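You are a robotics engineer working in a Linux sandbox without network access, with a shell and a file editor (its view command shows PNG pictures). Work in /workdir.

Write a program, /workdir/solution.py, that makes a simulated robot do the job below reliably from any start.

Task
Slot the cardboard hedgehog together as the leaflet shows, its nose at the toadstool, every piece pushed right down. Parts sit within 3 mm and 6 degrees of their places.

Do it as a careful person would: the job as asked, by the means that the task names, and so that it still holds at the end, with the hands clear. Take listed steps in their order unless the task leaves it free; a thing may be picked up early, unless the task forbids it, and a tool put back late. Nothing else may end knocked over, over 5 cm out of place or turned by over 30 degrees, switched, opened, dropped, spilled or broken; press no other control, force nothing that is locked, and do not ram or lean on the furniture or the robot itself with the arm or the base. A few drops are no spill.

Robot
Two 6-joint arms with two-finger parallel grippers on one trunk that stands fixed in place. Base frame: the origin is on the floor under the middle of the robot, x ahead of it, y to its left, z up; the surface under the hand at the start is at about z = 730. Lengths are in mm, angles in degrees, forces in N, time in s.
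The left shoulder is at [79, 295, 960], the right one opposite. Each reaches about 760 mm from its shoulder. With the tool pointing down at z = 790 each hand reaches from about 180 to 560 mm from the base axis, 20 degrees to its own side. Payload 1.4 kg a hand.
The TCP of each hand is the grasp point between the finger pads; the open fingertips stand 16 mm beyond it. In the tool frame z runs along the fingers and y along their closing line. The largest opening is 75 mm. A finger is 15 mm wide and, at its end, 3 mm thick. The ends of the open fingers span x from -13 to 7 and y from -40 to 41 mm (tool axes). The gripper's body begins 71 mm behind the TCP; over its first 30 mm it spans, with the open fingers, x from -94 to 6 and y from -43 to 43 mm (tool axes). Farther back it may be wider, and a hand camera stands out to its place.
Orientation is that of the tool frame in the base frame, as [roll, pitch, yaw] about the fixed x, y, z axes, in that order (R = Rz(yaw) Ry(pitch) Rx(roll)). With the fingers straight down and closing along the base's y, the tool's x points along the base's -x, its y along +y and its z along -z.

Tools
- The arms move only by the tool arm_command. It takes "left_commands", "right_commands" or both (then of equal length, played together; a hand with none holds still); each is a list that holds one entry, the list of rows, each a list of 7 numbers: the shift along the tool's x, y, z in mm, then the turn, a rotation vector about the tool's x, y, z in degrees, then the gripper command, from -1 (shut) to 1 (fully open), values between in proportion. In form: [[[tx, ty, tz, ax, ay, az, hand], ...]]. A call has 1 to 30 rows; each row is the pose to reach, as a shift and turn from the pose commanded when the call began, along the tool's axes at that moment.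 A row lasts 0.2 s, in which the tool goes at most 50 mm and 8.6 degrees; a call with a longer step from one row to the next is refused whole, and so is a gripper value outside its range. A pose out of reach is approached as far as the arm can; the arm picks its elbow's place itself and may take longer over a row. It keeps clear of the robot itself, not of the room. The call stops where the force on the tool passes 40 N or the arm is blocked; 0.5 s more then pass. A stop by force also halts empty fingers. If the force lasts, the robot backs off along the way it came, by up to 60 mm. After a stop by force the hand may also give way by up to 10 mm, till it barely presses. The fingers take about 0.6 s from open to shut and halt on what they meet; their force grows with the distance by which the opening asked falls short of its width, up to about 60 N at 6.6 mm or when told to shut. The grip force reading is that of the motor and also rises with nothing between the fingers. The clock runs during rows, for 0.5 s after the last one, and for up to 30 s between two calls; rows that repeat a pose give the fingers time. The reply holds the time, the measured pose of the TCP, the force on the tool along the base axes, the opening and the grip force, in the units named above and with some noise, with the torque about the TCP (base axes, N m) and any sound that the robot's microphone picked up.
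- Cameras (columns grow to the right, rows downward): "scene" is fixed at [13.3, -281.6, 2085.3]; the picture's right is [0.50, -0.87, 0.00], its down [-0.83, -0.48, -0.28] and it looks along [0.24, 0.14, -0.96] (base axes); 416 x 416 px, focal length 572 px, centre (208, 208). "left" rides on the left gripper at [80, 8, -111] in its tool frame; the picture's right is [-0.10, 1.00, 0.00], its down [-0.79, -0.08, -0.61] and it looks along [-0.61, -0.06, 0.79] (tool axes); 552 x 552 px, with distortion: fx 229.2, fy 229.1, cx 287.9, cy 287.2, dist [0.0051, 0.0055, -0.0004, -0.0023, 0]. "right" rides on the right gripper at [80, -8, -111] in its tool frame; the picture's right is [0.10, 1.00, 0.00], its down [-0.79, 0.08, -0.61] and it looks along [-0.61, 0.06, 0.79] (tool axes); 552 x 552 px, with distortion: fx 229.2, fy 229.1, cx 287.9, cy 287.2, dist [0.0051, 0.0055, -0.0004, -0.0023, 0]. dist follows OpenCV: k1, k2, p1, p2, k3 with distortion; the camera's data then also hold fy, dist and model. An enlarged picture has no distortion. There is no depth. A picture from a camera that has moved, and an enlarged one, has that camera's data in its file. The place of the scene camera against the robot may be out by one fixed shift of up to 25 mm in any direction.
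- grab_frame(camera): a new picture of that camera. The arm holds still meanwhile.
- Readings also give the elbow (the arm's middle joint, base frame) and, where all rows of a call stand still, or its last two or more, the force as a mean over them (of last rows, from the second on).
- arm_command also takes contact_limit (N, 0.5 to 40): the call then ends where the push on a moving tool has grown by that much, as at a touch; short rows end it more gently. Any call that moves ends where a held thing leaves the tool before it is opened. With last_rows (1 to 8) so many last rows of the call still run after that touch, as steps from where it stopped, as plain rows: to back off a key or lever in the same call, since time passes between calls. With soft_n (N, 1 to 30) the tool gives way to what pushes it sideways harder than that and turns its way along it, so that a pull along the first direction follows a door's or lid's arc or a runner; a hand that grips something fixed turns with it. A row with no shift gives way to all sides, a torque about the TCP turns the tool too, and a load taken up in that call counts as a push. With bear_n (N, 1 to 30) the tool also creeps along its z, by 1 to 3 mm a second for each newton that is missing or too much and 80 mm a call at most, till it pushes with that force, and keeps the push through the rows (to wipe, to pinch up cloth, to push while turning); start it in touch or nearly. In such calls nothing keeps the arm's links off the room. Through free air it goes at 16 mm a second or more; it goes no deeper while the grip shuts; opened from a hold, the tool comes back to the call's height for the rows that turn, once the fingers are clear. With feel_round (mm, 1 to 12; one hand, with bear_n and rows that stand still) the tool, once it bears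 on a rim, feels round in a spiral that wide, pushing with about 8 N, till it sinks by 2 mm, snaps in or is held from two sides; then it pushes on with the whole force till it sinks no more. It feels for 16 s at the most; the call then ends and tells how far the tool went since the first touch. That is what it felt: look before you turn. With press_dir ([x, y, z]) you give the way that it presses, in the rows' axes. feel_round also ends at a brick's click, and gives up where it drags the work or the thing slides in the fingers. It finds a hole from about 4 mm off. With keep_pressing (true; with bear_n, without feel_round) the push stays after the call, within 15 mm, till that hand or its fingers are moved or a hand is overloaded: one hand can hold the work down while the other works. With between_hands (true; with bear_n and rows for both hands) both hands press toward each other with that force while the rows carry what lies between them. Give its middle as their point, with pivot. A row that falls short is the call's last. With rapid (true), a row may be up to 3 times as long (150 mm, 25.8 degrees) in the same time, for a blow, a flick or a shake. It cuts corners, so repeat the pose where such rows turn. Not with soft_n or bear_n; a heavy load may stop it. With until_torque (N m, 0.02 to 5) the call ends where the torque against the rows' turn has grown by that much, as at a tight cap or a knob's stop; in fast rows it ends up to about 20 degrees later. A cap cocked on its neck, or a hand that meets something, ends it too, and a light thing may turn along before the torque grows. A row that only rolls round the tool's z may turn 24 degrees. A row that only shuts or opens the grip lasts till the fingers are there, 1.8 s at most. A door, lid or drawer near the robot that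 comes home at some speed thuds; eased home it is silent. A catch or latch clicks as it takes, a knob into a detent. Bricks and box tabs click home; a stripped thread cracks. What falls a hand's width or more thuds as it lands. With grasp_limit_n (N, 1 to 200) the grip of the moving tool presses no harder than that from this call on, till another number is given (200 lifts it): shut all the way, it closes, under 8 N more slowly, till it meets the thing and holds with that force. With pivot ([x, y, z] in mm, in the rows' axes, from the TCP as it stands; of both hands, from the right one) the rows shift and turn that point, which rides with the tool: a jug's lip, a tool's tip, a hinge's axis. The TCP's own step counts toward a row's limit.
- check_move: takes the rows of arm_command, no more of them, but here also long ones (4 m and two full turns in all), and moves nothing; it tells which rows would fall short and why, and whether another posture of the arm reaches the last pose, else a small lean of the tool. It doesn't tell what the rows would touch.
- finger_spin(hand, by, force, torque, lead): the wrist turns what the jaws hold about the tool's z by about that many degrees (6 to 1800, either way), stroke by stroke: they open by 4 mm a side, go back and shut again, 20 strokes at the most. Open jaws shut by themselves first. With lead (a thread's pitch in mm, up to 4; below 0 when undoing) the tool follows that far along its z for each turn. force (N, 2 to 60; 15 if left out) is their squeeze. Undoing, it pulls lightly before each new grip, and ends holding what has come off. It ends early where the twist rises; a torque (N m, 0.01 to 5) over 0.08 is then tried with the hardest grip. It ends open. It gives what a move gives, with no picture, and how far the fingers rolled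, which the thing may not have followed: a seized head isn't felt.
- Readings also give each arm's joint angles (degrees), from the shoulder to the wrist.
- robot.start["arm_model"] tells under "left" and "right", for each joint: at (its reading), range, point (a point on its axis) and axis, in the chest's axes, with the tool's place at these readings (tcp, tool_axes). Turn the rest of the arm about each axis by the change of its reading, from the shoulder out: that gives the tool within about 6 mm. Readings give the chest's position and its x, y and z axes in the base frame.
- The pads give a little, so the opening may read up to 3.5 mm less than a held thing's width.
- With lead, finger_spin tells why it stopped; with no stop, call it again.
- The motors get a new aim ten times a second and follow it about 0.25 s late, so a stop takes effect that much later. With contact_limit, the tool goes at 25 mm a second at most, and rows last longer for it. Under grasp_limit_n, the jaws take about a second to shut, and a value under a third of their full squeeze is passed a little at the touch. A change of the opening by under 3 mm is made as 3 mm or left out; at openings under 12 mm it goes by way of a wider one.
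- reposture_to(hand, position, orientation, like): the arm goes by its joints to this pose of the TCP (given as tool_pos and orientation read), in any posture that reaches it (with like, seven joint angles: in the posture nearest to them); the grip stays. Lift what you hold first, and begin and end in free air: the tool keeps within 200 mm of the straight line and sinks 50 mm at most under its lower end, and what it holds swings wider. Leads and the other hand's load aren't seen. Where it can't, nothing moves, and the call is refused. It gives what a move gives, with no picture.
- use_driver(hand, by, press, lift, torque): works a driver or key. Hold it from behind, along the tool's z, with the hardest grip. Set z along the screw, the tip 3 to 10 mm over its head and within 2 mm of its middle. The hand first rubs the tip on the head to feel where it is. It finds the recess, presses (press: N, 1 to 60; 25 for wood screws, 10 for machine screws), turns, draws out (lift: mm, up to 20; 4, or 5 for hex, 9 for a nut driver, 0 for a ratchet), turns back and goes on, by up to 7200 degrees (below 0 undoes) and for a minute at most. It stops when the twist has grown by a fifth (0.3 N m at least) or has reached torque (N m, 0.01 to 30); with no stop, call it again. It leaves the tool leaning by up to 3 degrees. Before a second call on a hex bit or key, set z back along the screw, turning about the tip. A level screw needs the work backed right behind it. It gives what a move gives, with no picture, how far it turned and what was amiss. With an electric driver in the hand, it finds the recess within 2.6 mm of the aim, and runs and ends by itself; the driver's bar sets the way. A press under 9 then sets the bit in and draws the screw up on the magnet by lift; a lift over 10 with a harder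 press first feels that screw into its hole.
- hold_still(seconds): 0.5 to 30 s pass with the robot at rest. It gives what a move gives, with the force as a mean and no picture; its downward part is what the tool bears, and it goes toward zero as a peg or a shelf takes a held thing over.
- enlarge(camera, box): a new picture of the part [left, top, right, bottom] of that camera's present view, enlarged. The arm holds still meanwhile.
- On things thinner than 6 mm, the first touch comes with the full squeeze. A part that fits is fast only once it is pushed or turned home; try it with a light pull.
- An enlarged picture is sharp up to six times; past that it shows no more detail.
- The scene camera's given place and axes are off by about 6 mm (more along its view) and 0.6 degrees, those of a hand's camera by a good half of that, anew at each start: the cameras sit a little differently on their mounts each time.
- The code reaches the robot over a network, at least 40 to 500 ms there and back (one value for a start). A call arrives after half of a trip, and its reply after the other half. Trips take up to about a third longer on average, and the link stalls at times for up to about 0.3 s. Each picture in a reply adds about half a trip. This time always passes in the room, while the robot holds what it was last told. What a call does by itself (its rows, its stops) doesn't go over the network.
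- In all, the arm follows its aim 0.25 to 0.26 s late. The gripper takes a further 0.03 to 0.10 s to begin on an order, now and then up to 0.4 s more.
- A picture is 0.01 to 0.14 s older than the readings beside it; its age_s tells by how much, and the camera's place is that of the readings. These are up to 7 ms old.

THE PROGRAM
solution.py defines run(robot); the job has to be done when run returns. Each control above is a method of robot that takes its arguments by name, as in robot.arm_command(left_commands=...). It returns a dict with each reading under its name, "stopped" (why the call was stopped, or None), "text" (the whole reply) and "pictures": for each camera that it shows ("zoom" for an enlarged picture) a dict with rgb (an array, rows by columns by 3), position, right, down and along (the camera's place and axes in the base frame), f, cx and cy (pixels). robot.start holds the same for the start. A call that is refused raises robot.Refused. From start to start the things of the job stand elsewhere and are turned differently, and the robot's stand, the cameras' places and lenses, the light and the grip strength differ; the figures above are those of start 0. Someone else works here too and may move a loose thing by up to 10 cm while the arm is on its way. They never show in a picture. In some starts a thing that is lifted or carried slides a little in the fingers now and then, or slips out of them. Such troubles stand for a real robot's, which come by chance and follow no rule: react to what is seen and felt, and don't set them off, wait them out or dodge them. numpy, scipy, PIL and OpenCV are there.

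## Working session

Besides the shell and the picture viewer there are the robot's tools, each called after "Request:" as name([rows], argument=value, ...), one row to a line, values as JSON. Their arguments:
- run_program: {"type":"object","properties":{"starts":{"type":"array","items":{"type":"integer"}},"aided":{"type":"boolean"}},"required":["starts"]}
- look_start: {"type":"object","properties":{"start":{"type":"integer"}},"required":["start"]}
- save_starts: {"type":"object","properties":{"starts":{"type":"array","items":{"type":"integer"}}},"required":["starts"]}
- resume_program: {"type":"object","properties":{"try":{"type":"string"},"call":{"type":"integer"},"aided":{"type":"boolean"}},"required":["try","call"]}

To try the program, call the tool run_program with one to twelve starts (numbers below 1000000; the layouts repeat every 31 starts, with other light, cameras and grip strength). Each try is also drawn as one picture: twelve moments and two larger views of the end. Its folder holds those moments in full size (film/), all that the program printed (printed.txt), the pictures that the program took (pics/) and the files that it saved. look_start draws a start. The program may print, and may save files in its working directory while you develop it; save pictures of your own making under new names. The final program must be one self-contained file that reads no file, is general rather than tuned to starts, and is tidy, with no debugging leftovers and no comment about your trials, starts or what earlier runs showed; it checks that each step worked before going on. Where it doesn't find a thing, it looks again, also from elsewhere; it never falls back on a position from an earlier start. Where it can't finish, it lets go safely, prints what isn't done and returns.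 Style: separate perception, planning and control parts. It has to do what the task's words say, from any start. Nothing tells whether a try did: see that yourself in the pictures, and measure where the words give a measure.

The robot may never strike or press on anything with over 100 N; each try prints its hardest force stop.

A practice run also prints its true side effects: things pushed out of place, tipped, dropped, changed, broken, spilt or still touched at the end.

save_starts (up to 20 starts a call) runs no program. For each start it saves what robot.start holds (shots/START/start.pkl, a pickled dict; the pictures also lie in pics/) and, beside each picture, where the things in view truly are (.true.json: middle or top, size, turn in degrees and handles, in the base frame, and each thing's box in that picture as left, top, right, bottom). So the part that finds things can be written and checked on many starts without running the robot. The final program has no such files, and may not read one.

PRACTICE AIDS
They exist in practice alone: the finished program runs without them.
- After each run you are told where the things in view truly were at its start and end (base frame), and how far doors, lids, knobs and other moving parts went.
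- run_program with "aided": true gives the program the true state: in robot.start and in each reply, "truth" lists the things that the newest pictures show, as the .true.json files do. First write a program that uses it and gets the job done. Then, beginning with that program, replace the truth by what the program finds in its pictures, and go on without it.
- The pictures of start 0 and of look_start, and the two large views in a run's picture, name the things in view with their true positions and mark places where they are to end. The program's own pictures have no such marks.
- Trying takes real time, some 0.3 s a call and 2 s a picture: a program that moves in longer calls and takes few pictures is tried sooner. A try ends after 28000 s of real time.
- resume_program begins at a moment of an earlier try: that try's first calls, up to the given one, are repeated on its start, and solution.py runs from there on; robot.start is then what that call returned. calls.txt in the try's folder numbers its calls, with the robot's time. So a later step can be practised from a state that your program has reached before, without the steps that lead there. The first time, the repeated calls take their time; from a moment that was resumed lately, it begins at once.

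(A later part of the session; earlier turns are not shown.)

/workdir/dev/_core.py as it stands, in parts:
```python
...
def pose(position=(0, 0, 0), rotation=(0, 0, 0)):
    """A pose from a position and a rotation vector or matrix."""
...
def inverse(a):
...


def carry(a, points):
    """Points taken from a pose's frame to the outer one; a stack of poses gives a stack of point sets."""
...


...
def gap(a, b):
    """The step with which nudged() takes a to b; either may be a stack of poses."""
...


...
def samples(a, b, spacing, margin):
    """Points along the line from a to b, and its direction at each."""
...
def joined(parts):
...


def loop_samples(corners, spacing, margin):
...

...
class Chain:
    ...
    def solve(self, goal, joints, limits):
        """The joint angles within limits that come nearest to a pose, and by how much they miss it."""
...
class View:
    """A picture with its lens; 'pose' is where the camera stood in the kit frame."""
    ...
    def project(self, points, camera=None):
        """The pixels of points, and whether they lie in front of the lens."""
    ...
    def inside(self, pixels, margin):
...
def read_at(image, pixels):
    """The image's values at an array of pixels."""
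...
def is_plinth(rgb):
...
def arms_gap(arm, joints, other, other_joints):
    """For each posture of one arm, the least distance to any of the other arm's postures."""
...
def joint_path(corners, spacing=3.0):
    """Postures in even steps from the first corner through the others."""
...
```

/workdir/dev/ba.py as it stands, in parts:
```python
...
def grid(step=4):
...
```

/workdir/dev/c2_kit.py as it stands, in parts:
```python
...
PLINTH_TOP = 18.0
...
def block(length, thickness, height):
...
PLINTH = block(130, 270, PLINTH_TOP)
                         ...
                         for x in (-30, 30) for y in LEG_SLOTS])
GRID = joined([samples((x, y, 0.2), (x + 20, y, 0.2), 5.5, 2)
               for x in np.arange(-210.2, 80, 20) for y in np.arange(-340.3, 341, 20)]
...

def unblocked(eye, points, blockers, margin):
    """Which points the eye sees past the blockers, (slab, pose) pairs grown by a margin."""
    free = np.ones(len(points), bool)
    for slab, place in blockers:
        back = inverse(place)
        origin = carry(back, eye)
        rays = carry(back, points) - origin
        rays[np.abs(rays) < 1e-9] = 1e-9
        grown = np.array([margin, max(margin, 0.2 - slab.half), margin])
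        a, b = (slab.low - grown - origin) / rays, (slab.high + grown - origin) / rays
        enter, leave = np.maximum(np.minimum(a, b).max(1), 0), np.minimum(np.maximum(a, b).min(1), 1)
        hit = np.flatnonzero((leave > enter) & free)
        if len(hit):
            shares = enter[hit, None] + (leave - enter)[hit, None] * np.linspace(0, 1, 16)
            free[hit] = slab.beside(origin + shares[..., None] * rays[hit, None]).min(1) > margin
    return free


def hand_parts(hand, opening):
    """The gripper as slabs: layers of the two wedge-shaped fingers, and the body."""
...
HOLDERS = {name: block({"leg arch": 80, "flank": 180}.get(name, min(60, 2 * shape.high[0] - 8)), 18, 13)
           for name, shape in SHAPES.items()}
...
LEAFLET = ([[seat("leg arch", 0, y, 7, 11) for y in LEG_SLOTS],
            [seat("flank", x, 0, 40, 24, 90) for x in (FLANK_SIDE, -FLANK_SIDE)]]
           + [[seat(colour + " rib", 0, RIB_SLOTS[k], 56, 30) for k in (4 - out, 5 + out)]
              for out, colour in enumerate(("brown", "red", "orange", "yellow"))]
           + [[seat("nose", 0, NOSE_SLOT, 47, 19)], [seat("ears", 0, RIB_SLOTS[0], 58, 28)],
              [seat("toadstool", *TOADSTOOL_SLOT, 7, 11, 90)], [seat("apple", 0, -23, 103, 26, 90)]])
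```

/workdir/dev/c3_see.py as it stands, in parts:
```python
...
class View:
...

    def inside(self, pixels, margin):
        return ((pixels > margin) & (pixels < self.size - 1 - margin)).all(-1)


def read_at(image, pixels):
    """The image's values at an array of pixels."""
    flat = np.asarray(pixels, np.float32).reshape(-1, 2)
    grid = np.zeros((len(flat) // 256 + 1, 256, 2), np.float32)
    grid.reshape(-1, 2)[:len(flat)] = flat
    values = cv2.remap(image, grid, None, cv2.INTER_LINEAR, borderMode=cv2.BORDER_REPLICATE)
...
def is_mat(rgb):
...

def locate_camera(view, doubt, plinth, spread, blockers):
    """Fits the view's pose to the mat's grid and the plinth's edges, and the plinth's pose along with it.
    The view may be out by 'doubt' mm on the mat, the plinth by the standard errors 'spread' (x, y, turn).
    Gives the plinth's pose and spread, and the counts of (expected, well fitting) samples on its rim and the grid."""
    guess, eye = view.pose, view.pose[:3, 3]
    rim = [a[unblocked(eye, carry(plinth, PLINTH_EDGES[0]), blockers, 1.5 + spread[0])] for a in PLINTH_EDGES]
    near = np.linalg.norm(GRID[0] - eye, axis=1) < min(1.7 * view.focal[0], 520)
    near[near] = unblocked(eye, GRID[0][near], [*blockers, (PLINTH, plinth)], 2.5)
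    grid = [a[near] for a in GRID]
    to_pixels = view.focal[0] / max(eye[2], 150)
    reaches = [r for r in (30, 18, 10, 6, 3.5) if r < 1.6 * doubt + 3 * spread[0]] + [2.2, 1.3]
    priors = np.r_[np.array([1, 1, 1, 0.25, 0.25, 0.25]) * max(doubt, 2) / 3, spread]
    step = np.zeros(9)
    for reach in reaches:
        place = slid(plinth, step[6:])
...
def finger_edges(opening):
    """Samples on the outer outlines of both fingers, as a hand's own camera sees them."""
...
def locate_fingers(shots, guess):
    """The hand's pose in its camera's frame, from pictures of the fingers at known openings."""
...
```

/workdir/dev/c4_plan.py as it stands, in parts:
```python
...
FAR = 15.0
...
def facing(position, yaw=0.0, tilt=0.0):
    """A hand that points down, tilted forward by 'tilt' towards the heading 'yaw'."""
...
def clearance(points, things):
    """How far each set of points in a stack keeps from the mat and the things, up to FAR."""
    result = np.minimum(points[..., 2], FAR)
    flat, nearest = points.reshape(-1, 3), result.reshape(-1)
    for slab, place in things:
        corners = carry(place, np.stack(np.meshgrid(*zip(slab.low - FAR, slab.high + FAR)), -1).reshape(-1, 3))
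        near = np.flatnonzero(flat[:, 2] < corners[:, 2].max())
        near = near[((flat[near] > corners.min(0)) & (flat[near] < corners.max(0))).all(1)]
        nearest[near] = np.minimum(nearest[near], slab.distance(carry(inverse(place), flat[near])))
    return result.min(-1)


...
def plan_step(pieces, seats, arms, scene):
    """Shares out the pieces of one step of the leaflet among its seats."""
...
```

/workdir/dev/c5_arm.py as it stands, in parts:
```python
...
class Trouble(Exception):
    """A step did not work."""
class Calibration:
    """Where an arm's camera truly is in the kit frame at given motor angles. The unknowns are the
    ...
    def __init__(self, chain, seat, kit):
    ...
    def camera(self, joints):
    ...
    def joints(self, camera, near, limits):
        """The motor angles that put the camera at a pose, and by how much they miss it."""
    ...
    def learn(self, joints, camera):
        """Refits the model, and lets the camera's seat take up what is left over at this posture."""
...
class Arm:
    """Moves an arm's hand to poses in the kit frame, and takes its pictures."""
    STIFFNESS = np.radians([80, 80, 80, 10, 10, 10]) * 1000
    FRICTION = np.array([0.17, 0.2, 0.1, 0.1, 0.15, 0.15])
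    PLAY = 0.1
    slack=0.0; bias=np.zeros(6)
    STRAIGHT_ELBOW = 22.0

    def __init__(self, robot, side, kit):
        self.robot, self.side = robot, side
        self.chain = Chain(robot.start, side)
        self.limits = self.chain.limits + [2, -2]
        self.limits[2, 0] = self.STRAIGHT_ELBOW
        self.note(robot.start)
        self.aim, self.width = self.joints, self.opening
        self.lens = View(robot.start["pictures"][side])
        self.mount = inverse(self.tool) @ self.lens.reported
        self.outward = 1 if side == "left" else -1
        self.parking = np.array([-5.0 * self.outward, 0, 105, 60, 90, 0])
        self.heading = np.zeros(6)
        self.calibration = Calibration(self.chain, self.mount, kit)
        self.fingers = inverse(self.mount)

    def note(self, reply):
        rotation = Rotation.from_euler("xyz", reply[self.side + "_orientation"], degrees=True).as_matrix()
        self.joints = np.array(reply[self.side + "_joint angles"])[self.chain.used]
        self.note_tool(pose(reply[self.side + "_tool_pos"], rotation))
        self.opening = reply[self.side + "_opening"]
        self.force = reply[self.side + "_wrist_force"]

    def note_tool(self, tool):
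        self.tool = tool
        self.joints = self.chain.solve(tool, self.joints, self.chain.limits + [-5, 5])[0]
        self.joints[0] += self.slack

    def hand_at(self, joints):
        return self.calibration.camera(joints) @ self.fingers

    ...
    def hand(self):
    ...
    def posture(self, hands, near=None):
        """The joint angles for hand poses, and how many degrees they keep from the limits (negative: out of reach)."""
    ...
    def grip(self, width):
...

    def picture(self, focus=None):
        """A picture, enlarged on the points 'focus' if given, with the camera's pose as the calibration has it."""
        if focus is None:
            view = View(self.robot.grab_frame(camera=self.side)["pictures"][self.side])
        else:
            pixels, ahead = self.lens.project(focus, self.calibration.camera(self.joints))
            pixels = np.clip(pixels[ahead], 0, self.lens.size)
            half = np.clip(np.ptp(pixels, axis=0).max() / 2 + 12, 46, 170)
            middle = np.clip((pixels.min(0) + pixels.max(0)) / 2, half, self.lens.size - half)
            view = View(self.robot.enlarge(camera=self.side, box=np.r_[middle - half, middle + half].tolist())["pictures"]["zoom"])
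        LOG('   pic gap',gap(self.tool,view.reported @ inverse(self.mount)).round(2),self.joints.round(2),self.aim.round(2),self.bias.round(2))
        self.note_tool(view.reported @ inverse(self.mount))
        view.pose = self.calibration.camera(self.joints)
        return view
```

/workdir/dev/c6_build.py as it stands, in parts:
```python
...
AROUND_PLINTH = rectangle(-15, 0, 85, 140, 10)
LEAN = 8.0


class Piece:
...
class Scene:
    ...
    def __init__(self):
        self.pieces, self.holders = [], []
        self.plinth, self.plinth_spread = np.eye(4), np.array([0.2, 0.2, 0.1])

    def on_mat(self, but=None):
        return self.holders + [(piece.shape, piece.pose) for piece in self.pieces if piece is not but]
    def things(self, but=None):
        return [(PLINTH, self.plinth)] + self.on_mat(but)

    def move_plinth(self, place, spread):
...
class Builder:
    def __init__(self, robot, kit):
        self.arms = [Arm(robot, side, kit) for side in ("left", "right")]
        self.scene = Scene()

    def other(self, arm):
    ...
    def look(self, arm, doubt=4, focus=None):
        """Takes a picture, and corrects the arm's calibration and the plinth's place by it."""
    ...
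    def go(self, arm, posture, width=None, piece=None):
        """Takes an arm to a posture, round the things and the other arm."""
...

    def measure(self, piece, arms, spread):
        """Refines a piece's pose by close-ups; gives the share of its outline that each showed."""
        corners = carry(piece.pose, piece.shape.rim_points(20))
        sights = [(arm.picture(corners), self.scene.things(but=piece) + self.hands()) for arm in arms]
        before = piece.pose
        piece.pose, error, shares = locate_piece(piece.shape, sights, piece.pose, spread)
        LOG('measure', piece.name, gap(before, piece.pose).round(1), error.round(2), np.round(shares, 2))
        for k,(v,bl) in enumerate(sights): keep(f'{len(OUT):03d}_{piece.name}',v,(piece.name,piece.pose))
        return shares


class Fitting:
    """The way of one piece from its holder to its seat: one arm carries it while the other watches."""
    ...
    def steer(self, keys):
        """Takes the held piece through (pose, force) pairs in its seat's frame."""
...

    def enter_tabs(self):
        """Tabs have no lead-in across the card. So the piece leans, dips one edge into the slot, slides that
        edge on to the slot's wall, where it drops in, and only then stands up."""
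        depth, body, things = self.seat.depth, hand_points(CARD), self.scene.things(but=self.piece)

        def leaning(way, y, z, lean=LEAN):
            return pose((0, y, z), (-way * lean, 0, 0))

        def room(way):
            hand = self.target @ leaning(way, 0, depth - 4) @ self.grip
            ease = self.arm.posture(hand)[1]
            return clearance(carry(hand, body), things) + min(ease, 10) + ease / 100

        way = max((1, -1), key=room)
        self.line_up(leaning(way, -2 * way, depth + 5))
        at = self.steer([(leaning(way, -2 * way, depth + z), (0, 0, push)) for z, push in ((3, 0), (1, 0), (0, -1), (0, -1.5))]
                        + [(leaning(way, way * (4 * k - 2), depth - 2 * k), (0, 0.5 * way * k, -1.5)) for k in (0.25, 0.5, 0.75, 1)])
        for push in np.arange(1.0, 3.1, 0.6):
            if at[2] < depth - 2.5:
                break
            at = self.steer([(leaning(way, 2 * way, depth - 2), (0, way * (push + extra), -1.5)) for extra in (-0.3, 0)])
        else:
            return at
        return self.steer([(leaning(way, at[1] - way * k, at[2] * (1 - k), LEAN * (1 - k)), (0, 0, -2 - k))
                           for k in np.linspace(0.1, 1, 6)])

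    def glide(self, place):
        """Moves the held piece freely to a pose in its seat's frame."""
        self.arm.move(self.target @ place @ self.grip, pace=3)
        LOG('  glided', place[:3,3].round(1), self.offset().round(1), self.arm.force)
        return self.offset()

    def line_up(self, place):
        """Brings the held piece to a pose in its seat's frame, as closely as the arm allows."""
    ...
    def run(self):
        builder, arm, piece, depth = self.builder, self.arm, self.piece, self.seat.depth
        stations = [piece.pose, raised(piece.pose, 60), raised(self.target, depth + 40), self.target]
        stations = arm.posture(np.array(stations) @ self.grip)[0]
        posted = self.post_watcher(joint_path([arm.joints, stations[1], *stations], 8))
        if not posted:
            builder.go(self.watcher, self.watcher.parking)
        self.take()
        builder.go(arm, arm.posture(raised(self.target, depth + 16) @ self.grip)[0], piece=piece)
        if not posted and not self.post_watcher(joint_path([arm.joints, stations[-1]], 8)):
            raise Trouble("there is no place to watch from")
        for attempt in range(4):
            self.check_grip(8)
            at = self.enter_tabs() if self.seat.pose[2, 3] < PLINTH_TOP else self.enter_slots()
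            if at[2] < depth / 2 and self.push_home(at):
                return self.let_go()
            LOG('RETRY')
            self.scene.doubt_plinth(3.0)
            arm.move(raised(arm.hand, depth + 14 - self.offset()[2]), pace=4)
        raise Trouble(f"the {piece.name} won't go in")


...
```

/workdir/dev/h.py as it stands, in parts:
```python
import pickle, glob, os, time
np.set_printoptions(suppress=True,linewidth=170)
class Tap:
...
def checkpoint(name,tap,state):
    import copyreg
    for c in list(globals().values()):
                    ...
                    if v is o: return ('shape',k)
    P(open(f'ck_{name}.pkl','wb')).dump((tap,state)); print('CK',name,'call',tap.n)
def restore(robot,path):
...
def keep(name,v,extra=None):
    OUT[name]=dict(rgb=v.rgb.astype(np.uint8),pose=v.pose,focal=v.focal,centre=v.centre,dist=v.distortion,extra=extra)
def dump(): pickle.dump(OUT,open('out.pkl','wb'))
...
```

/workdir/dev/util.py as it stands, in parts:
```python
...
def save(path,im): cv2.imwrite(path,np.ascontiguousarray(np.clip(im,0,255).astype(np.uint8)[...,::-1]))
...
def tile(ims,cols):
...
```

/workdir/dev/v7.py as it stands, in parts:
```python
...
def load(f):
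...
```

```bash
cd /workdir
cat > dev/s1.py <<'EOF'
import sys; sys.path.insert(0,'/workdir/dev')
from util import *
class Rb: pass
ims=[]
for k in range(31):
    rb=Rb(); rb.start=pickle.load(open(f'shots/{k}/start.pkl','rb'))
    b=Builder(rb,pose((0,0,750))); L,R=b.arms
    s=''
    for a in (R,L):
        p=joint_path([a.joints,a.parking]); h=a.hand_at(p)
        s+=f"{a.hand[:3,3].round()} minz {h[:,2,3].min():.0f} gap {arms_gap(a,p,b.other(a),b.other(a).joints).min():.0f} open {a.opening} | "
    v=View(rb.start['pictures']['scene'])
    if k%3==0: print(k,s,v.pose[:3,3].round(),v.focal[0].round())
    ims.append(np.where(is_plinth(v.smooth)[...,None],(255,0,255),v.rgb)[60:330,40:380])
print(L.hand_at(L.parking).round(2))
save('pics/m.png',tile(ims[:20],5))
EOF
python3 dev/s1.py
```

```text
0 [321. -91. 220.] minz 220 gap 185 open 75.0 | [324. 227. 266.] minz 225 gap 185 open 75.0 |  [  13. -282. 2085.] 572.0
3 [ 299. -395.  216.] minz 216 gap 374 open 75.0 | [316. 235. 259.] minz 225 gap 476 open 75.0 |  [ 241. -229. 1744.] 405.0
6 [ 295. -407.  217.] minz 217 gap 347 open 75.0 | [334. 210. 220.] minz 220 gap 458 open 75.0 |  [ 161.  664. 1394.] 387.0
9 [264. -68. 220.] minz 220 gap 178 open 74.9 | [311. 242. 220.] minz 220 gap 178 open 74.9 |  [ 171. -124. 1760.] 447.0
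12 [ 313. -360.  218.] minz 218 gap 420 open 75.1 | [276. 281. 219.] minz 219 gap 506 open 75.1 |  [   6.  938. 1610.] 572.0
15 [ 316. -103.  220.] minz 220 gap 184 open 74.9 | [330. 216. 220.] minz 220 gap 184 open 74.9 |  [  97. -748. 1397.] 434.0
18 [ 275. -444.  263.] minz 225 gap 269 open 75.0 | [306. 131. 220.] minz 220 gap 380 open 75.0 |  [-233.  841. 2040.] 572.0
21 [ 305. -388.  217.] minz 217 gap 413 open 75.0 | [285. 273. 268.] minz 225 gap 504 open 75.0 |  [-342.  745. 2140.] 572.0
24 [ 300. -396.  219.] minz 219 gap 378 open 74.9 | [316. 239. 279.] minz 225 gap 479 open 74.9 |  [ -78.  519. 1865.] 542.0
27 [268. -54. 240.] minz 225 gap 165 open 74.9 | [310. 243. 219.] minz 219 gap 165 open 74.9 |  [  90. -684. 1453.] 448.0
30 [273.   3. 219.] minz 219 gap 238 open 75.1 | [312. 414. 260.] minz 225 gap 191 open 75.1 |  [ 138.   88. 1771.] 394.0
[[ -0.96  -0.09   0.26 350.58]
 [ -0.08   1.     0.02 325.56]
 [ -0.26  -0.    -0.97 225.15]
 [  0.     0.     0.     1.  ]]
```

View /workdir/pics/m.png

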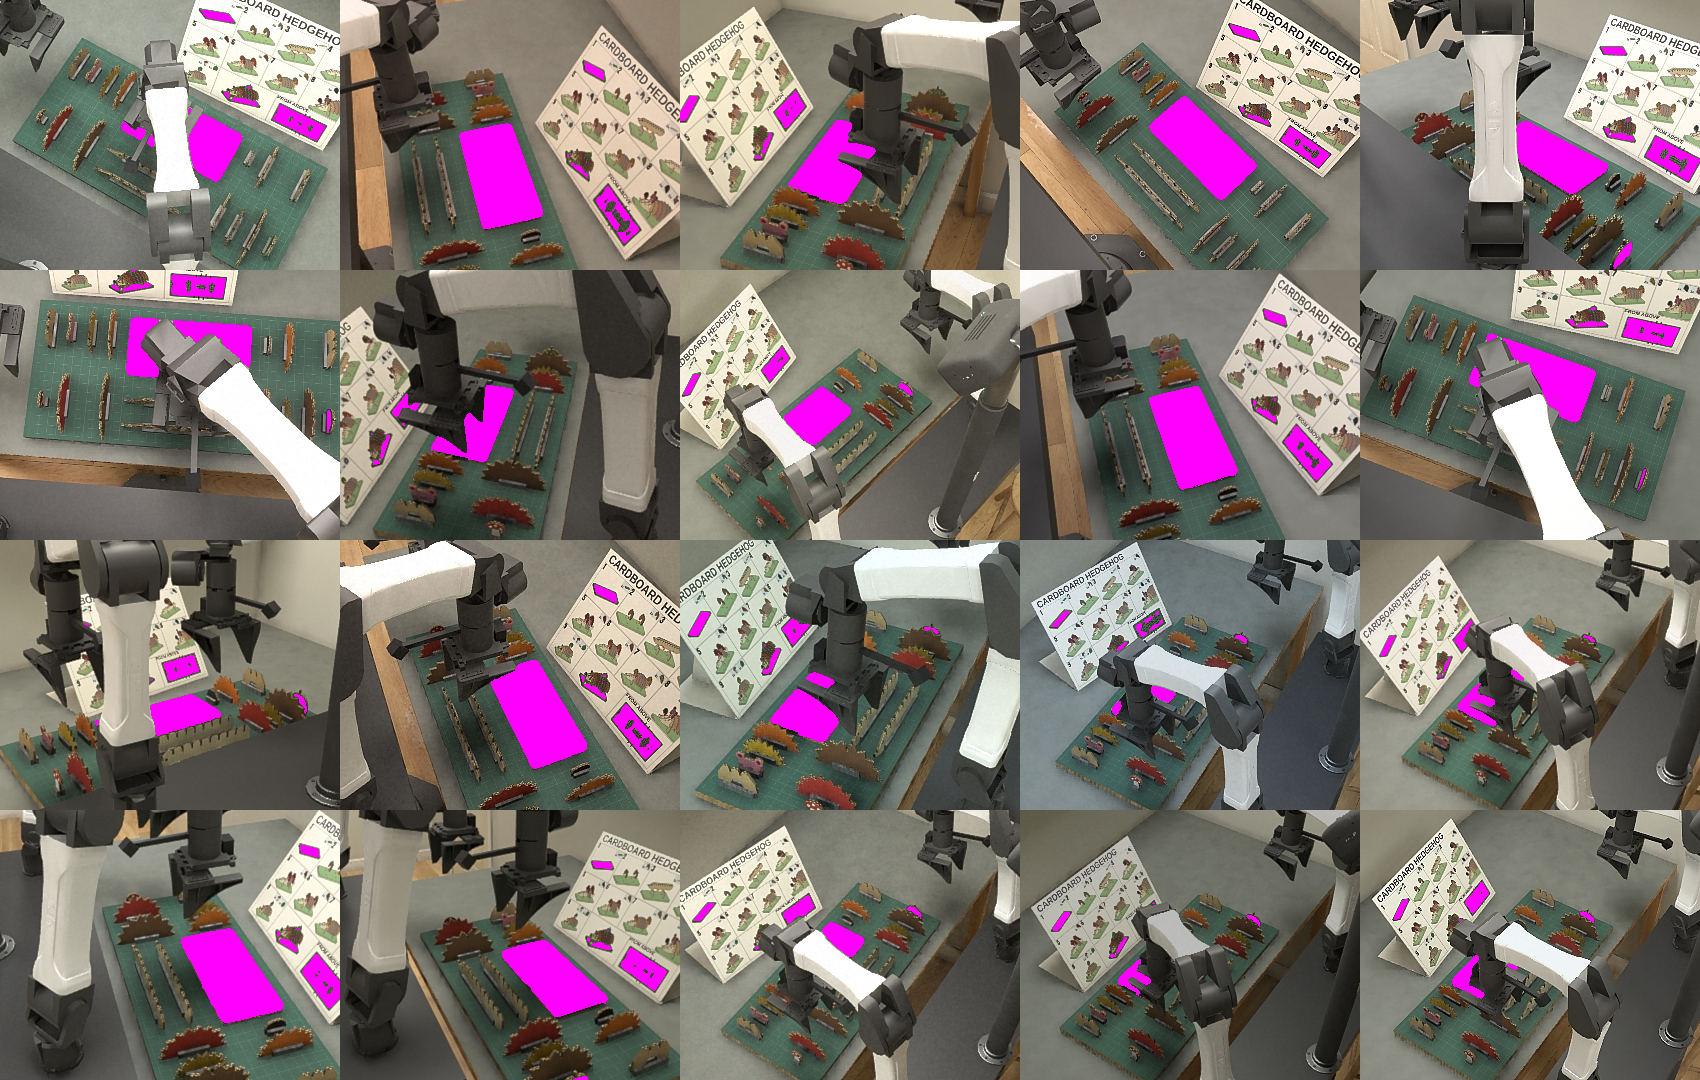

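```bash
cd /workdir && cat > dev/s2.py <<'EOF'
import sys; sys.path.insert(0,'/workdir/dev')
from util import *
def kit(k):
    t=json.load(open(glob.glob(f'shots/{k}/pics/*scene.true.json')[0])); return t
LAY={(425,-100):[0,15],(475,-50):[1,5,9,23,25,26,27,29],(525,-100):[2,14,18],(525,0):[3,19,24],(425,-50):[4,6,22,28],(475,0):[7,8,10,21],(475,-150):[11,16],(475,50):[12],(525,-50):[13,17],(475,-100):[20],(425,50):[30]}
KIT={k:pose((*p,750)) for p,ks in LAY.items() for k in ks}
if __name__=='__main__':
    from scipy.optimize import minimize
    data=[]
    for k in range(31):
        v=View(pickle.load(open(f'shots/{k}/start.pkl','rb'))['pictures']['scene']); v.pose=inverse(KIT[k])@v.reported
        g=v.smooth.mean(2); data.append((v,g))
    def corners(p):
        x,y,w,l,a,z=p; up=np.array([np.cos(np.radians(a)),0,np.sin(np.radians(a))])*l
        return np.array([[x,y-w,z],[x,y+w,z],[x,y+w,z]+up,[x,y-w,z]+up])
    def cost(p):
        c=corners(p); P,D=loop_samples(c,10,5); inn=P+(c.mean(0)-P)*0.035; out=P-(c.mean(0)-P)*0.035; s=0
        for v,g in data:
            a,b=v.project(inn)[0],v.project(out)[0]; m=v.inside(a,2)&v.inside(b,2)
            s+=np.clip(read_at(g,a)-read_at(g,b),-60,60)[m].sum()/len(P)
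        return -s/31
    best=min((minimize(cost,[x,0,w,l,a,-5],method='Powell',options=dict(maxfev=400)) for x in (120,150) for w in (210,) for l in (300,) for a in (45,60)),key=lambda r:r.fun)
    print(best.x.round(),best.fun); ims=[]
    for v,g in data[:12]:
        im=v.rgb.astype(np.uint8).copy(); cv2.polylines(im,[v.project(corners(best.x))[0].round().astype(np.int32)],True,(255,0,0)); ims.append(im)
    save('pics/m.png',tile(ims,4))
EOF
python3 dev/s2.py
```

```text
[117.  12. 211. 305.  47. -11.] -7.257582
```

View /workdir/pics/m.png

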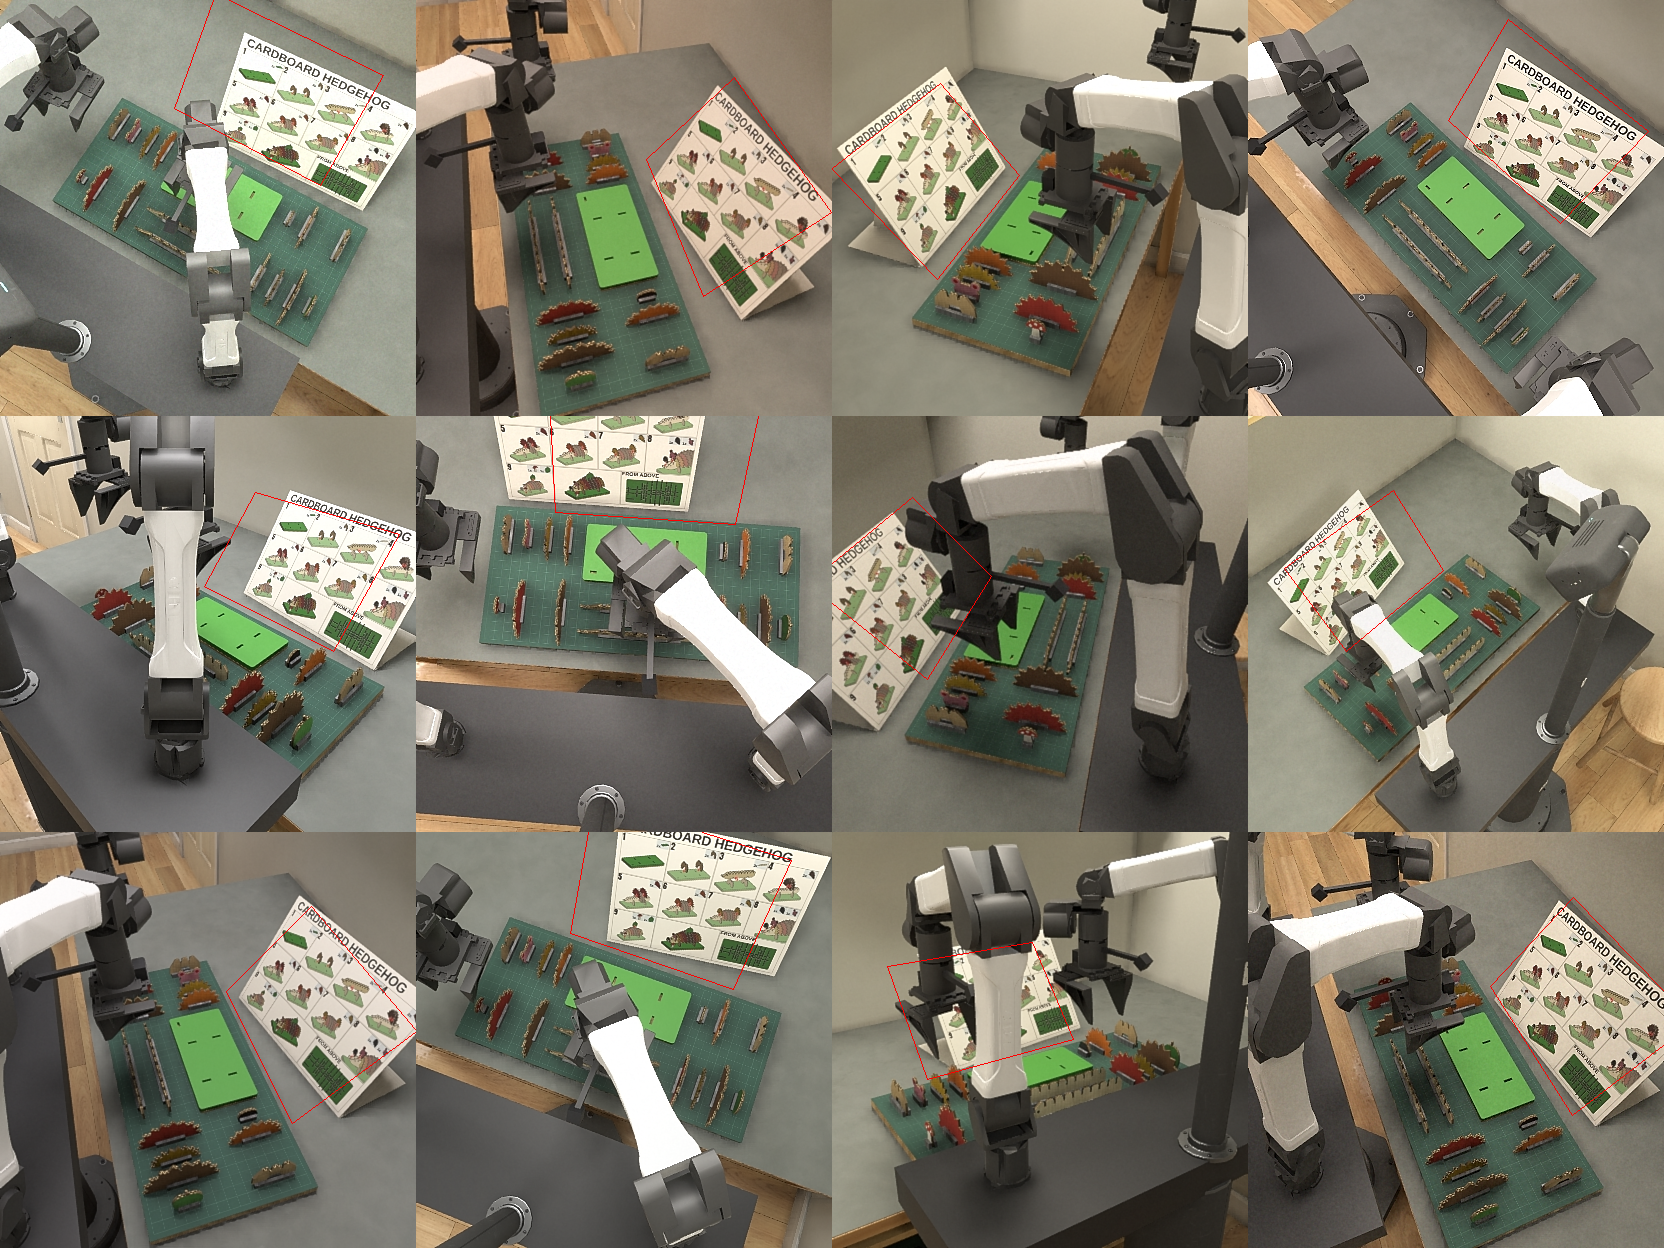

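```bash
cd /workdir && python3 - <<'EOF'
def sub(p,old,new,cnt=1):
    s=open(p).read(); assert old in s,(p,old); open(p,'w').write(s.replace(old,new,cnt))
def cut(p,a,b,new):
    s=open(p).read(); i=s.index(a); j=s.index(b,i) if b else len(s); open(p,'w').write(s[:i]+new+s[j:])
p='dev/c2_kit.py'
cut(p,'GRID = joined','def unblocked','''MESH = 20
GRID = joined([samples((x, y, 0.2), (x + dx, y + dy, 0.2), 5.5, 2) for x in range(-260, 141, MESH)
               for y in range(-400, 401, MESH) for dx, dy in ((MESH, 0), (0, MESH))])


''')
p='dev/c3_see.py'
sub(p,'''    def inside(self, pixels, margin):
        return ((pixels > margin) & (pixels < self.size - 1 - margin)).all(-1)
''','''    def inside(self, pixels, margin):
        return ((pixels > margin) & (pixels < self.size - 1 - margin)).all(-1)

    def colours(self, points, sharp=False):
        """The colours at points; black for those out of view."""
        pixels, ahead = self.project(points.reshape(-1, 3))
        colours = read_at(self.rgb if sharp else self.smooth, pixels) * (ahead & self.inside(pixels, 0))[:, None]
        return colours.reshape(points.shape)
''')
sub(p,'''def locate_camera(view, doubt, plinth, spread, blockers):''','''def lattice(low, high, spacing, z):
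    """Points in rows and columns on a level plane."""
    x, y = np.meshgrid(np.arange(low[0], high[0], spacing), np.arange(low[1], high[1], spacing))
    return np.stack([x, y, np.full_like(x, z, float)], -1)


def patches(mask, points):
    """For each connected patch of a mask over a lattice: the pose of its long axis, its length and its width."""
    count, labels = cv2.connectedComponents(mask.astype(np.uint8))
    for label in range(1, count):
        middle, sides, angle = cv2.minAreaRect(points[labels == label, :2].astype(np.float32))
        yield pose((*middle, 0), (0, 0, angle if sides[0] > sides[1] else angle + 90)), max(sides), min(sides)


def spot_plinth(view):
    """The rough pose of the green patch that is most like the plinth, and whether it is all in view."""
    points = lattice(view.pose[:2, 3] - 450, view.pose[:2, 3] + 450, 2.5, PLINTH_TOP)
    found = [(abs(length / 270 - 1) + abs(width / 130 - 1), place)
             for place, length, width in patches(is_plinth(view.colours(points)), points) if width > 40]
    if not found:
        return None, False
    misfit, place = min(found, key=lambda entry: entry[0])
    return place @ pose(rotation=(0, 0, -90 * np.sign(place[1, 0]))), misfit < 0.25


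def grid_crossing(view):
    """The crossing of the mat's lines that lies nearest to the origin."""
    points = lattice((-160, -200), (100, 200), 0.5, 0)
    colours = view.colours(points, sharp=True)
    bright = np.log(colours.sum(-1) + 30).astype(np.float32)
    on_mat = cv2.erode(is_mat(view.colours(points)).astype(np.uint8), np.ones((15, 15)))
    lines = (bright - cv2.GaussianBlur(bright, (0, 0), 5)) * on_mat
    phases = [lines.sum(axis).reshape(-1, 2 * MESH).sum(0).argmax() / 2 for axis in (0, 1)]
    return (np.array(phases) + MESH / 2) % MESH - MESH / 2


def locate_camera(view, doubt, plinth, spread, blockers, use_grid=True):''')
sub(p,"near = np.linalg.norm(GRID[0] - eye, axis=1) < min(1.7 * view.focal[0], 520)","near = np.linalg.norm(GRID[0] - eye, axis=1) < min(1.7 * view.focal[0], 520) * use_grid")
p='dev/c4_plan.py'
sub(p,'''    """How far each set of points in a stack keeps from the mat and the things, up to FAR."""
    result = np.minimum(points[..., 2], FAR)
''','''    """How far each set of points in a stack keeps from the mat, the leaflet behind it and the things, up to FAR."""
    result = np.minimum(np.minimum(points[..., 2], 115 - 0.9 * points[..., 0] + 0.42 * points[..., 2]), FAR)
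''')
p='dev/c5_arm.py'
cut(p,"        LOG('   pic gap'","        view.pose = self.calibration","")
cut(p,"    def note(self, reply)","    def hand_at",'''    def note(self, reply):
        """Takes in the readings; those of the tool's pose are finer than those of the joints."""
        rotation = Rotation.from_euler("xyz", reply[self.side + "_orientation"], degrees=True).as_matrix()
        self.tool = pose(reply[self.side + "_tool_pos"], rotation)
        rough = np.array(reply[self.side + "_joint angles"])[self.chain.used]
        self.joints = self.chain.solve(self.tool, rough, self.chain.limits + [-5, 5])[0]
        self.joints[0] += self.slack
        self.opening = reply[self.side + "_opening"]
        self.force = reply[self.side + "_wrist_force"]

''')
sub(p,"    slack=0.0; bias=np.zeros(6)\n","")
sub(p,"        self.note(robot.start)\n","        self.heading, self.bias, self.slack = np.zeros(6), np.zeros(6), 0.0\n        self.note(robot.start)\n")
sub(p,"        self.heading = np.zeros(6)\n        self.calibration","        self.calibration")
sub(p,'''    def picture(self''','''    def shift_frame(self, origin):
        """Starts the calibration afresh, in a kit frame that stands at the pose 'origin' in the present one."""
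        self.calibration = Calibration(self.chain, self.mount, self.calibration.kit @ origin)

    def picture(self''')
p='dev/c6_build.py'
sub(p,'''        self.pieces, self.holders = [], []
        self.plinth, self.plinth_spread = np.eye(4), np.array([0.2, 0.2, 0.1])
''','''        self.pieces, self.holders = [], []
        self.uncharted = [(block(260, 1000, 85), pose((-120, 0, 0)))]
        self.plinth, self.plinth_spread = np.eye(4), None
''')
sub(p,"return [(PLINTH, self.plinth)] + self.on_mat(but)","return [(PLINTH, self.plinth)] + self.on_mat(but) + self.uncharted")
sub(p,'''    def __init__(self, robot, kit):
        self.arms = [Arm(robot, side, kit) for side in ("left", "right")]''','''    def __init__(self, robot):
        self.arms = [Arm(robot, side, pose(AHEAD)) for side in ("left", "right")]''')
sub(p,"LEAN = 8.0\n","LEAN = 8.0\nAHEAD = (450, 0, 750)\n")
sub(p,'''    def measure(self, piece''','''    def stand_camera(self, arm, x, y, z, width=None):
        """Takes an arm's camera to a place, with the hand as nearly upright as the arm allows."""
        hands = np.array([facing((0, 0, 0), 0, tilt) for tilt in range(0, 41, 5)])
        hands[:, :3, 3] = (x, y, z) - hands[:, :3, :3] @ arm.mount[:3, 3]
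        postures, ease = arm.posture(hands)
        self.go(arm, postures[np.minimum(ease, 5).argmax()], width)

    def search_plinth(self, arm):
        """Looks from several places till the whole plinth is in a picture; gives that and the plinth's rough pose."""
        for x, y in ((-130, 40), (-130, -120), (-130, 220), (-250, 40), (-30, 40)):
            y *= arm.outward
            for _ in range(2):
                self.stand_camera(arm, x, y, 320, 75)
                view = arm.picture()
                place, whole = spot_plinth(view)
                LOG('search',arm.side,x,y,whole,None if place is None else gap(np.eye(4),place).round(1))
                if whole:
                    return view, place
                if place is None:
                    break
                x, y = place[:2, 3] + (-130, 40 * arm.outward)
        raise Trouble("the plinth is nowhere to be seen")

    def find_bearings(self, arm):
        """Ties an arm's calibration to the kit. The first arm to do so also lays the kit frame on the mat's grid."""
        scene, fixed = self.scene, np.full(3, 0.01)
        view, place = self.search_plinth(arm)
        tries = []
        for plinth in (np.eye(4), pose(rotation=(0, 0, 180))):
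            view.pose = inverse(place) @ arm.calibration.camera(arm.joints)
            tries.append((locate_camera(view, 20, plinth, fixed, self.hands(), use_grid=False).rim, plinth, view.pose))
        LOG('bearings',[t[0] for t in tries])
        (expected, fitting), plinth, view.pose = max(tries, key=lambda entry: entry[0][1])
        if fitting < 0.6 * expected:
            raise Trouble("the green patch is not the plinth")
        if scene.plinth_spread is None:
            scene.move_plinth(pose((*-grid_crossing(view), 0)) @ plinth, np.array([1.5, 1.5, 0.5]))
            self.other(arm).shift_frame(place @ plinth @ inverse(scene.plinth))
            LOG('plinth',scene.plinth[:2,3])
        arm.shift_frame(place @ plinth @ inverse(scene.plinth))
        arm.calibration.learn(arm.joints, scene.plinth @ inverse(plinth) @ view.pose)
        self.look(arm)

    def gauge_fingers(self, arm):
        """Finds where the fingers truly are before the arm's camera, with the bright plinth behind them."""
        for x in (-60, -45, -75):
            self.go(arm, arm.posture(facing(self.scene.plinth[:3, 3] + (x, 30 * arm.outward, 130), 0, 10))[0], 75)
            self.look(arm, 12)
            focus = carry(arm.hand, finger_edges(75)[0])
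            shots = [(arm.picture(focus), arm.opening)]
            arm.grip(24)
            fingers, share = locate_fingers(shots + [(arm.picture(focus), arm.opening)], arm.fingers)
            LOG('fingers',gap(arm.fingers,fingers).round(2),share)
            if share > 0.6:
                arm.fingers = fingers
                return
        raise Trouble(f"the {arm.side} fingers can't be made out")

    def overviews(self, arm):
        """Pictures from above one half of the mat."""
        views = []
        for x, y in ((-270, 50), (-150, 100), (-130, 205), (-130, 310)):
            self.stand_camera(arm, x, y * arm.outward, 300, 75)
            views.append(self.look(arm, 10))
        self.go(arm, arm.parking)
        return views

    def measure(self, piece''')
cut(p,'''        self.line_up(leaning(way, -2 * way''','''    def glide(''','''        self.line_up(leaning(way, -1.5 * way, depth + 4))
        self.glide(leaning(way, -1.5 * way, depth + 0.5))
        at = self.steer([(leaning(way, way * (3.5 * k - 1.5), depth - 1.5 * k), (0, way * shove * k, -push))
                         for k in (0, 0.35, 0.7, 1, 1) for push in (0.5, 0.5, 2, 2)])
        return self.steer([(leaning(way, way * (1 - k), at[2] * (1 - k), LEAN * max(1 - 1.5 * k, 0)), (wag, way * shove * (1 - k), -2))
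                           for k, wag in zip(np.linspace(0.1, 1, 10), 0.6 * np.sin(np.arange(10) * np.pi / 3))])

''')
sub(p,"    def enter_tabs(self):","    def enter_tabs(self, shove):")
sub(p,"at = self.enter_tabs() if","at = self.enter_tabs(0.9 + 0.4 * attempt) if")
EOF
cat > dev/t3.py <<'EOF'
HOME=[('leg arch',25,310,0),('leg arch',25,-310,0),('flank',-125,0,90),('flank',-180,0,90),('ears',25,265,0),('yellow rib',25,220,0),('orange rib',25,175,0),('nose',25,-175,0),('orange rib',25,-220,0),
('toadstool',-140,310,0),('red rib',-140,265,0),('brown rib',-140,175,0),('red rib',-140,-175,0),('yellow rib',-140,-220,0),('brown rib',-140,-265,0),('apple',-140,-310,0)]
def run(robot):
  try:
    if RESUME:
        robot,(b,first)=restore(robot,RESUME)
    else:
        robot=Tap(robot); first=0
        b=Builder(robot)
        for a in b.arms: b.go(a,a.parking)
        for a in b.arms:
            b.find_bearings(a); b.gauge_fingers(a)
            for k,v in enumerate(b.overviews(a)): keep(f'ov_{a.side}{k}',v,(b.scene.plinth,hand_parts(v.pose@a.fingers,75)))
        for n,x,y,a in HOME:
            T=b.scene.plinth@pose((x,y,0),(0,0,a))
            b.scene.pieces.append(Piece(n,T)); b.scene.holders.append((HOLDERS[n],T))
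        b.scene.uncharted=[]
    for k,seats in enumerate(LEAFLET):
        if k<first or k>=LAST: continue
        checkpoint(str(k),robot,(b,k))
        for plan in plan_step([p for p in b.scene.pieces if p.name==seats[0].name],seats,b.arms,b.scene):
            print('=====',plan.piece.name,plan.arm.side,round(plan.score,1),carry(plan.grip,(0,0,16)).round(),plan.grip[:3,2].round(2))
            Fitting(b,plan).run()
  except Trouble as t: print('TROUBLE',t)
  finally:
    dump(); sys.stdout.flush()
RESUME=None
LAST=1
EOF
python3 - <<'EOF'
s=open('/workdir/dev/h.py').read()
s=s.replace('import pickle, glob, os, time','import pickle, glob, os, time, sys')
s=s.replace("def LOG(*a): print(*a)","LOGF=[]\ndef LOG(*a):\n    if not LOGF: LOGF.append(open('log.txt','w',buffering=1))\n    print(*a,file=LOGF[0])")
s=s.replace("extra=extra)","extra=None if name.startswith('ov') else extra,plinth=extra[0] if name.startswith('ov') else None)")
s=s.replace("print('CK',name,'call',tap.n)","LOG('CK',name,'call',tap.n)")
open('/workdir/dev/h.py','w').write(s)
EOF
sed -i "s/            print('====='/            LOG('====='/" dev/t3.py; dev/mk.sh dev/h.py dev/t3.py
```

```text
(no output)
```

Request:
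run_program(starts=[2,30])

```text
start 2: the program crashed; ended at 10 s after 4 calls; force stops 0; side effects: none; picture: runs/024_start2/film.png
truly, at the start (base frame, mm): leg arch middle [550.0, 210.0, 778.0], turned -90.0 degrees; leg arch middle [550.0, -410.0, 778.0], turned -90.0 degrees; hedgehog flank middle [400.0, -93.0, 773.0], turned -90.0 degrees; hedgehog flank middle [345.0, -93.0, 773.0], turned -90.0 degrees; yellow spiny rib middle [550.0, 120.0, 777.0], turned -90.0 degrees; orange spiny rib middle [550.0, 75.0, 781.0], turned -90.0 degrees; red spiny rib middle [385.0, 165.0, 785.0], turned -90.0 degrees; brown spiny rib middle [385.0, 75.0, 788.0], turned -90.0 degrees; brown spiny rib middle [385.0, -365.0, 788.0], turned -90.0 degrees; red spiny rib middle [385.0, -275.0, 785.0], turned -90.0 degrees; orange spiny rib middle [550.0, -320.0, 781.0], turned -90.0 degrees; yellow spiny rib middle [385.0, -320.0, 777.0], turned -90.0 degrees; ear piece middle [550.0, 165.0, 775.0], turned -90.0 degrees; nose piece middle [550.0, -275.0, 767.0], turned -90.0 degrees; card apple middle [385.0, -410.0, 783.0], turned 0.0 degrees; card toadstool middle [385.0, 210.0, 776.0], turned 0.0 degrees
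truly, at the end (base frame, mm): leg arch middle [550.0, 210.0, 778.0], turned -90.0 degrees; leg arch middle [550.0, -410.0, 778.0], turned -90.0 degrees; hedgehog flank middle [400.0, -93.0, 773.0], turned -90.0 degrees; hedgehog flank middle [345.0, -93.0, 773.0], turned -90.0 degrees; yellow spiny rib middle [550.0, 120.0, 777.0], turned -90.0 degrees; orange spiny rib middle [550.0, 75.0, 781.0], turned -90.0 degrees; red spiny rib middle [385.0, 165.0, 785.0], turned -90.0 degrees; brown spiny rib middle [385.0, 75.0, 788.0], turned -90.0 degrees; brown spiny rib middle [385.0, -365.0, 788.0], turned -90.0 degrees; red spiny rib middle [385.0, -275.0, 785.0], turned -90.0 degrees; orange spiny rib middle [550.0, -320.0, 781.0], turned -90.0 degrees; yellow spiny rib middle [385.0, -320.0, 777.0], turned -90.0 degrees; ear piece middle [550.0, 165.0, 775.0], turned -90.0 degrees; nose piece middle [550.0, -275.0, 767.0], turned -90.0 degrees; card apple middle [385.0, -410.0, 783.0], turned 0.0 degrees; card toadstool middle [385.0, 210.0, 776.0], turned 0.0 degrees
Traceback (most recent call last):
  File "solution.py", line 1344, in run
    b.find_bearings(a); b.gauge_fingers(a)
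    ~~~~~~~~~~~~~~~^^^
  File "solution.py", line 1074, in find_bearings
    view, place = self.search_plinth(arm)
                  ~~~~~~~~~~~~~~~~~~^^^^^
  File "solution.py", line 1063, in search_plinth
    LOG('search',arm.side,x,y,whole,None if place is None else gap(np.eye(4),place).round(1))
    ^^^
NameError: name 'LOG' is not defined

start 30: the program crashed; ended at 0 s after 1 calls; force stops 0; side effects: none; picture: runs/024_start30/film.png
truly, at the start (base frame, mm): leg arch middle [450.0, 360.0, 778.0], turned -90.0 degrees; leg arch middle [450.0, -260.0, 778.0], turned -90.0 degrees; hedgehog flank middle [300.0, 57.0, 773.0], turned -90.0 degrees; hedgehog flank middle [245.0, 57.0, 773.0], turned -90.0 degrees; yellow spiny rib middle [450.0, 270.0, 777.0], turned -90.0 degrees; orange spiny rib middle [450.0, 225.0, 781.0], turned -90.0 degrees; red spiny rib middle [285.0, 315.0, 785.0], turned -90.0 degrees; brown spiny rib middle [285.0, 225.0, 788.0], turned -90.0 degrees; brown spiny rib middle [285.0, -215.0, 788.0], turned -90.0 degrees; red spiny rib middle [285.0, -125.0, 785.0], turned -90.0 degrees; orange spiny rib middle [450.0, -170.0, 781.0], turned -90.0 degrees; yellow spiny rib middle [285.0, -170.0, 777.0], turned -90.0 degrees; ear piece middle [450.0, 315.0, 775.0], turned -90.0 degrees; nose piece middle [450.0, -125.0, 767.0], turned -90.0 degrees; card apple middle [285.0, -260.0, 783.0], turned 0.0 degrees; card toadstool middle [285.0, 360.0, 776.0], turned 0.0 degrees
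truly, at the end (base frame, mm): leg arch middle [450.0, 360.0, 778.0], turned -90.0 degrees; leg arch middle [450.0, -260.0, 778.0], turned -90.0 degrees; hedgehog flank middle [300.0, 57.0, 773.0], turned -90.0 degrees; hedgehog flank middle [245.0, 57.0, 773.0], turned -90.0 degrees; yellow spiny rib middle [450.0, 270.0, 777.0], turned -90.0 degrees; orange spiny rib middle [450.0, 225.0, 781.0], turned -90.0 degrees; red spiny rib middle [285.0, 315.0, 785.0], turned -90.0 degrees; brown spiny rib middle [285.0, 225.0, 788.0], turned -90.0 degrees; brown spiny rib middle [285.0, -215.0, 788.0], turned -90.0 degrees; red spiny rib middle [285.0, -125.0, 785.0], turned -90.0 degrees; orange spiny rib middle [450.0, -170.0, 781.0], turned -90.0 degrees; yellow spiny rib middle [285.0, -170.0, 777.0], turned -90.0 degrees; ear piece middle [450.0, 315.0, 775.0], turned -90.0 degrees; nose piece middle [450.0, -125.0, 767.0], turned -90.0 degrees; card apple middle [285.0, -260.0, 783.0], turned 0.0 degrees; card toadstool middle [285.0, 360.0, 776.0], turned 0.0 degrees
Traceback (most recent call last):
  File "solution.py", line 1342, in run
    for a in b.arms: b.go(a,a.parking)
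                     ~~~~^^^^^^^^^^^^^
  File "solution.py", line 1046, in go
    arm.travel(path, width)
    ~~~~~~~~~~^^^^^^^^^^^^^
  File "solution.py", line 951, in travel
    self.follow(np.stack([np.interp(marks, length, column) for column in path.T], 1), width)
    ~~~~~~~~~~~^^^^^^^^^^^^^^^^^^^^^^^^^^^^^^^^^^^^^^^^^^^^^^^^^^^^^^^^^^^^^^^^^^^^^^^^^^^^^
  File "solution.py", line 911, in follow
    self.play(self.within_row_limits(aims) + aims[-1:] * rest, width)
    ~~~~~~~~~^^^^^^^^^^^^^^^^^^^^^^^^^^^^^^^^^^^^^^^^^^^^^^^^^^^^^^^^
  File "solution.py", line 894, in play
    reply = self.robot.arm_command(**{self.side + "_commands": [rows.tolist()]})
  File "solution.py", line 1301, in g
    return f(**k)
Refused: 1.0026666666666664 is not a number from -1 to 1
```

```bash
cd /workdir; cut -c1-120 runs/024_start2/log.txt; head -22 runs/024_start30/log.txt | cut -c1-120; grep -E "steered|RETRY|=====" runs/024_start30/log.txt
```

```text
cut: runs/024_start2/log.txt: No such file or directory
head: cannot open 'runs/024_start30/log.txt' for reading: No such file or directory
grep: runs/024_start30/log.txt: No such file or directory
```

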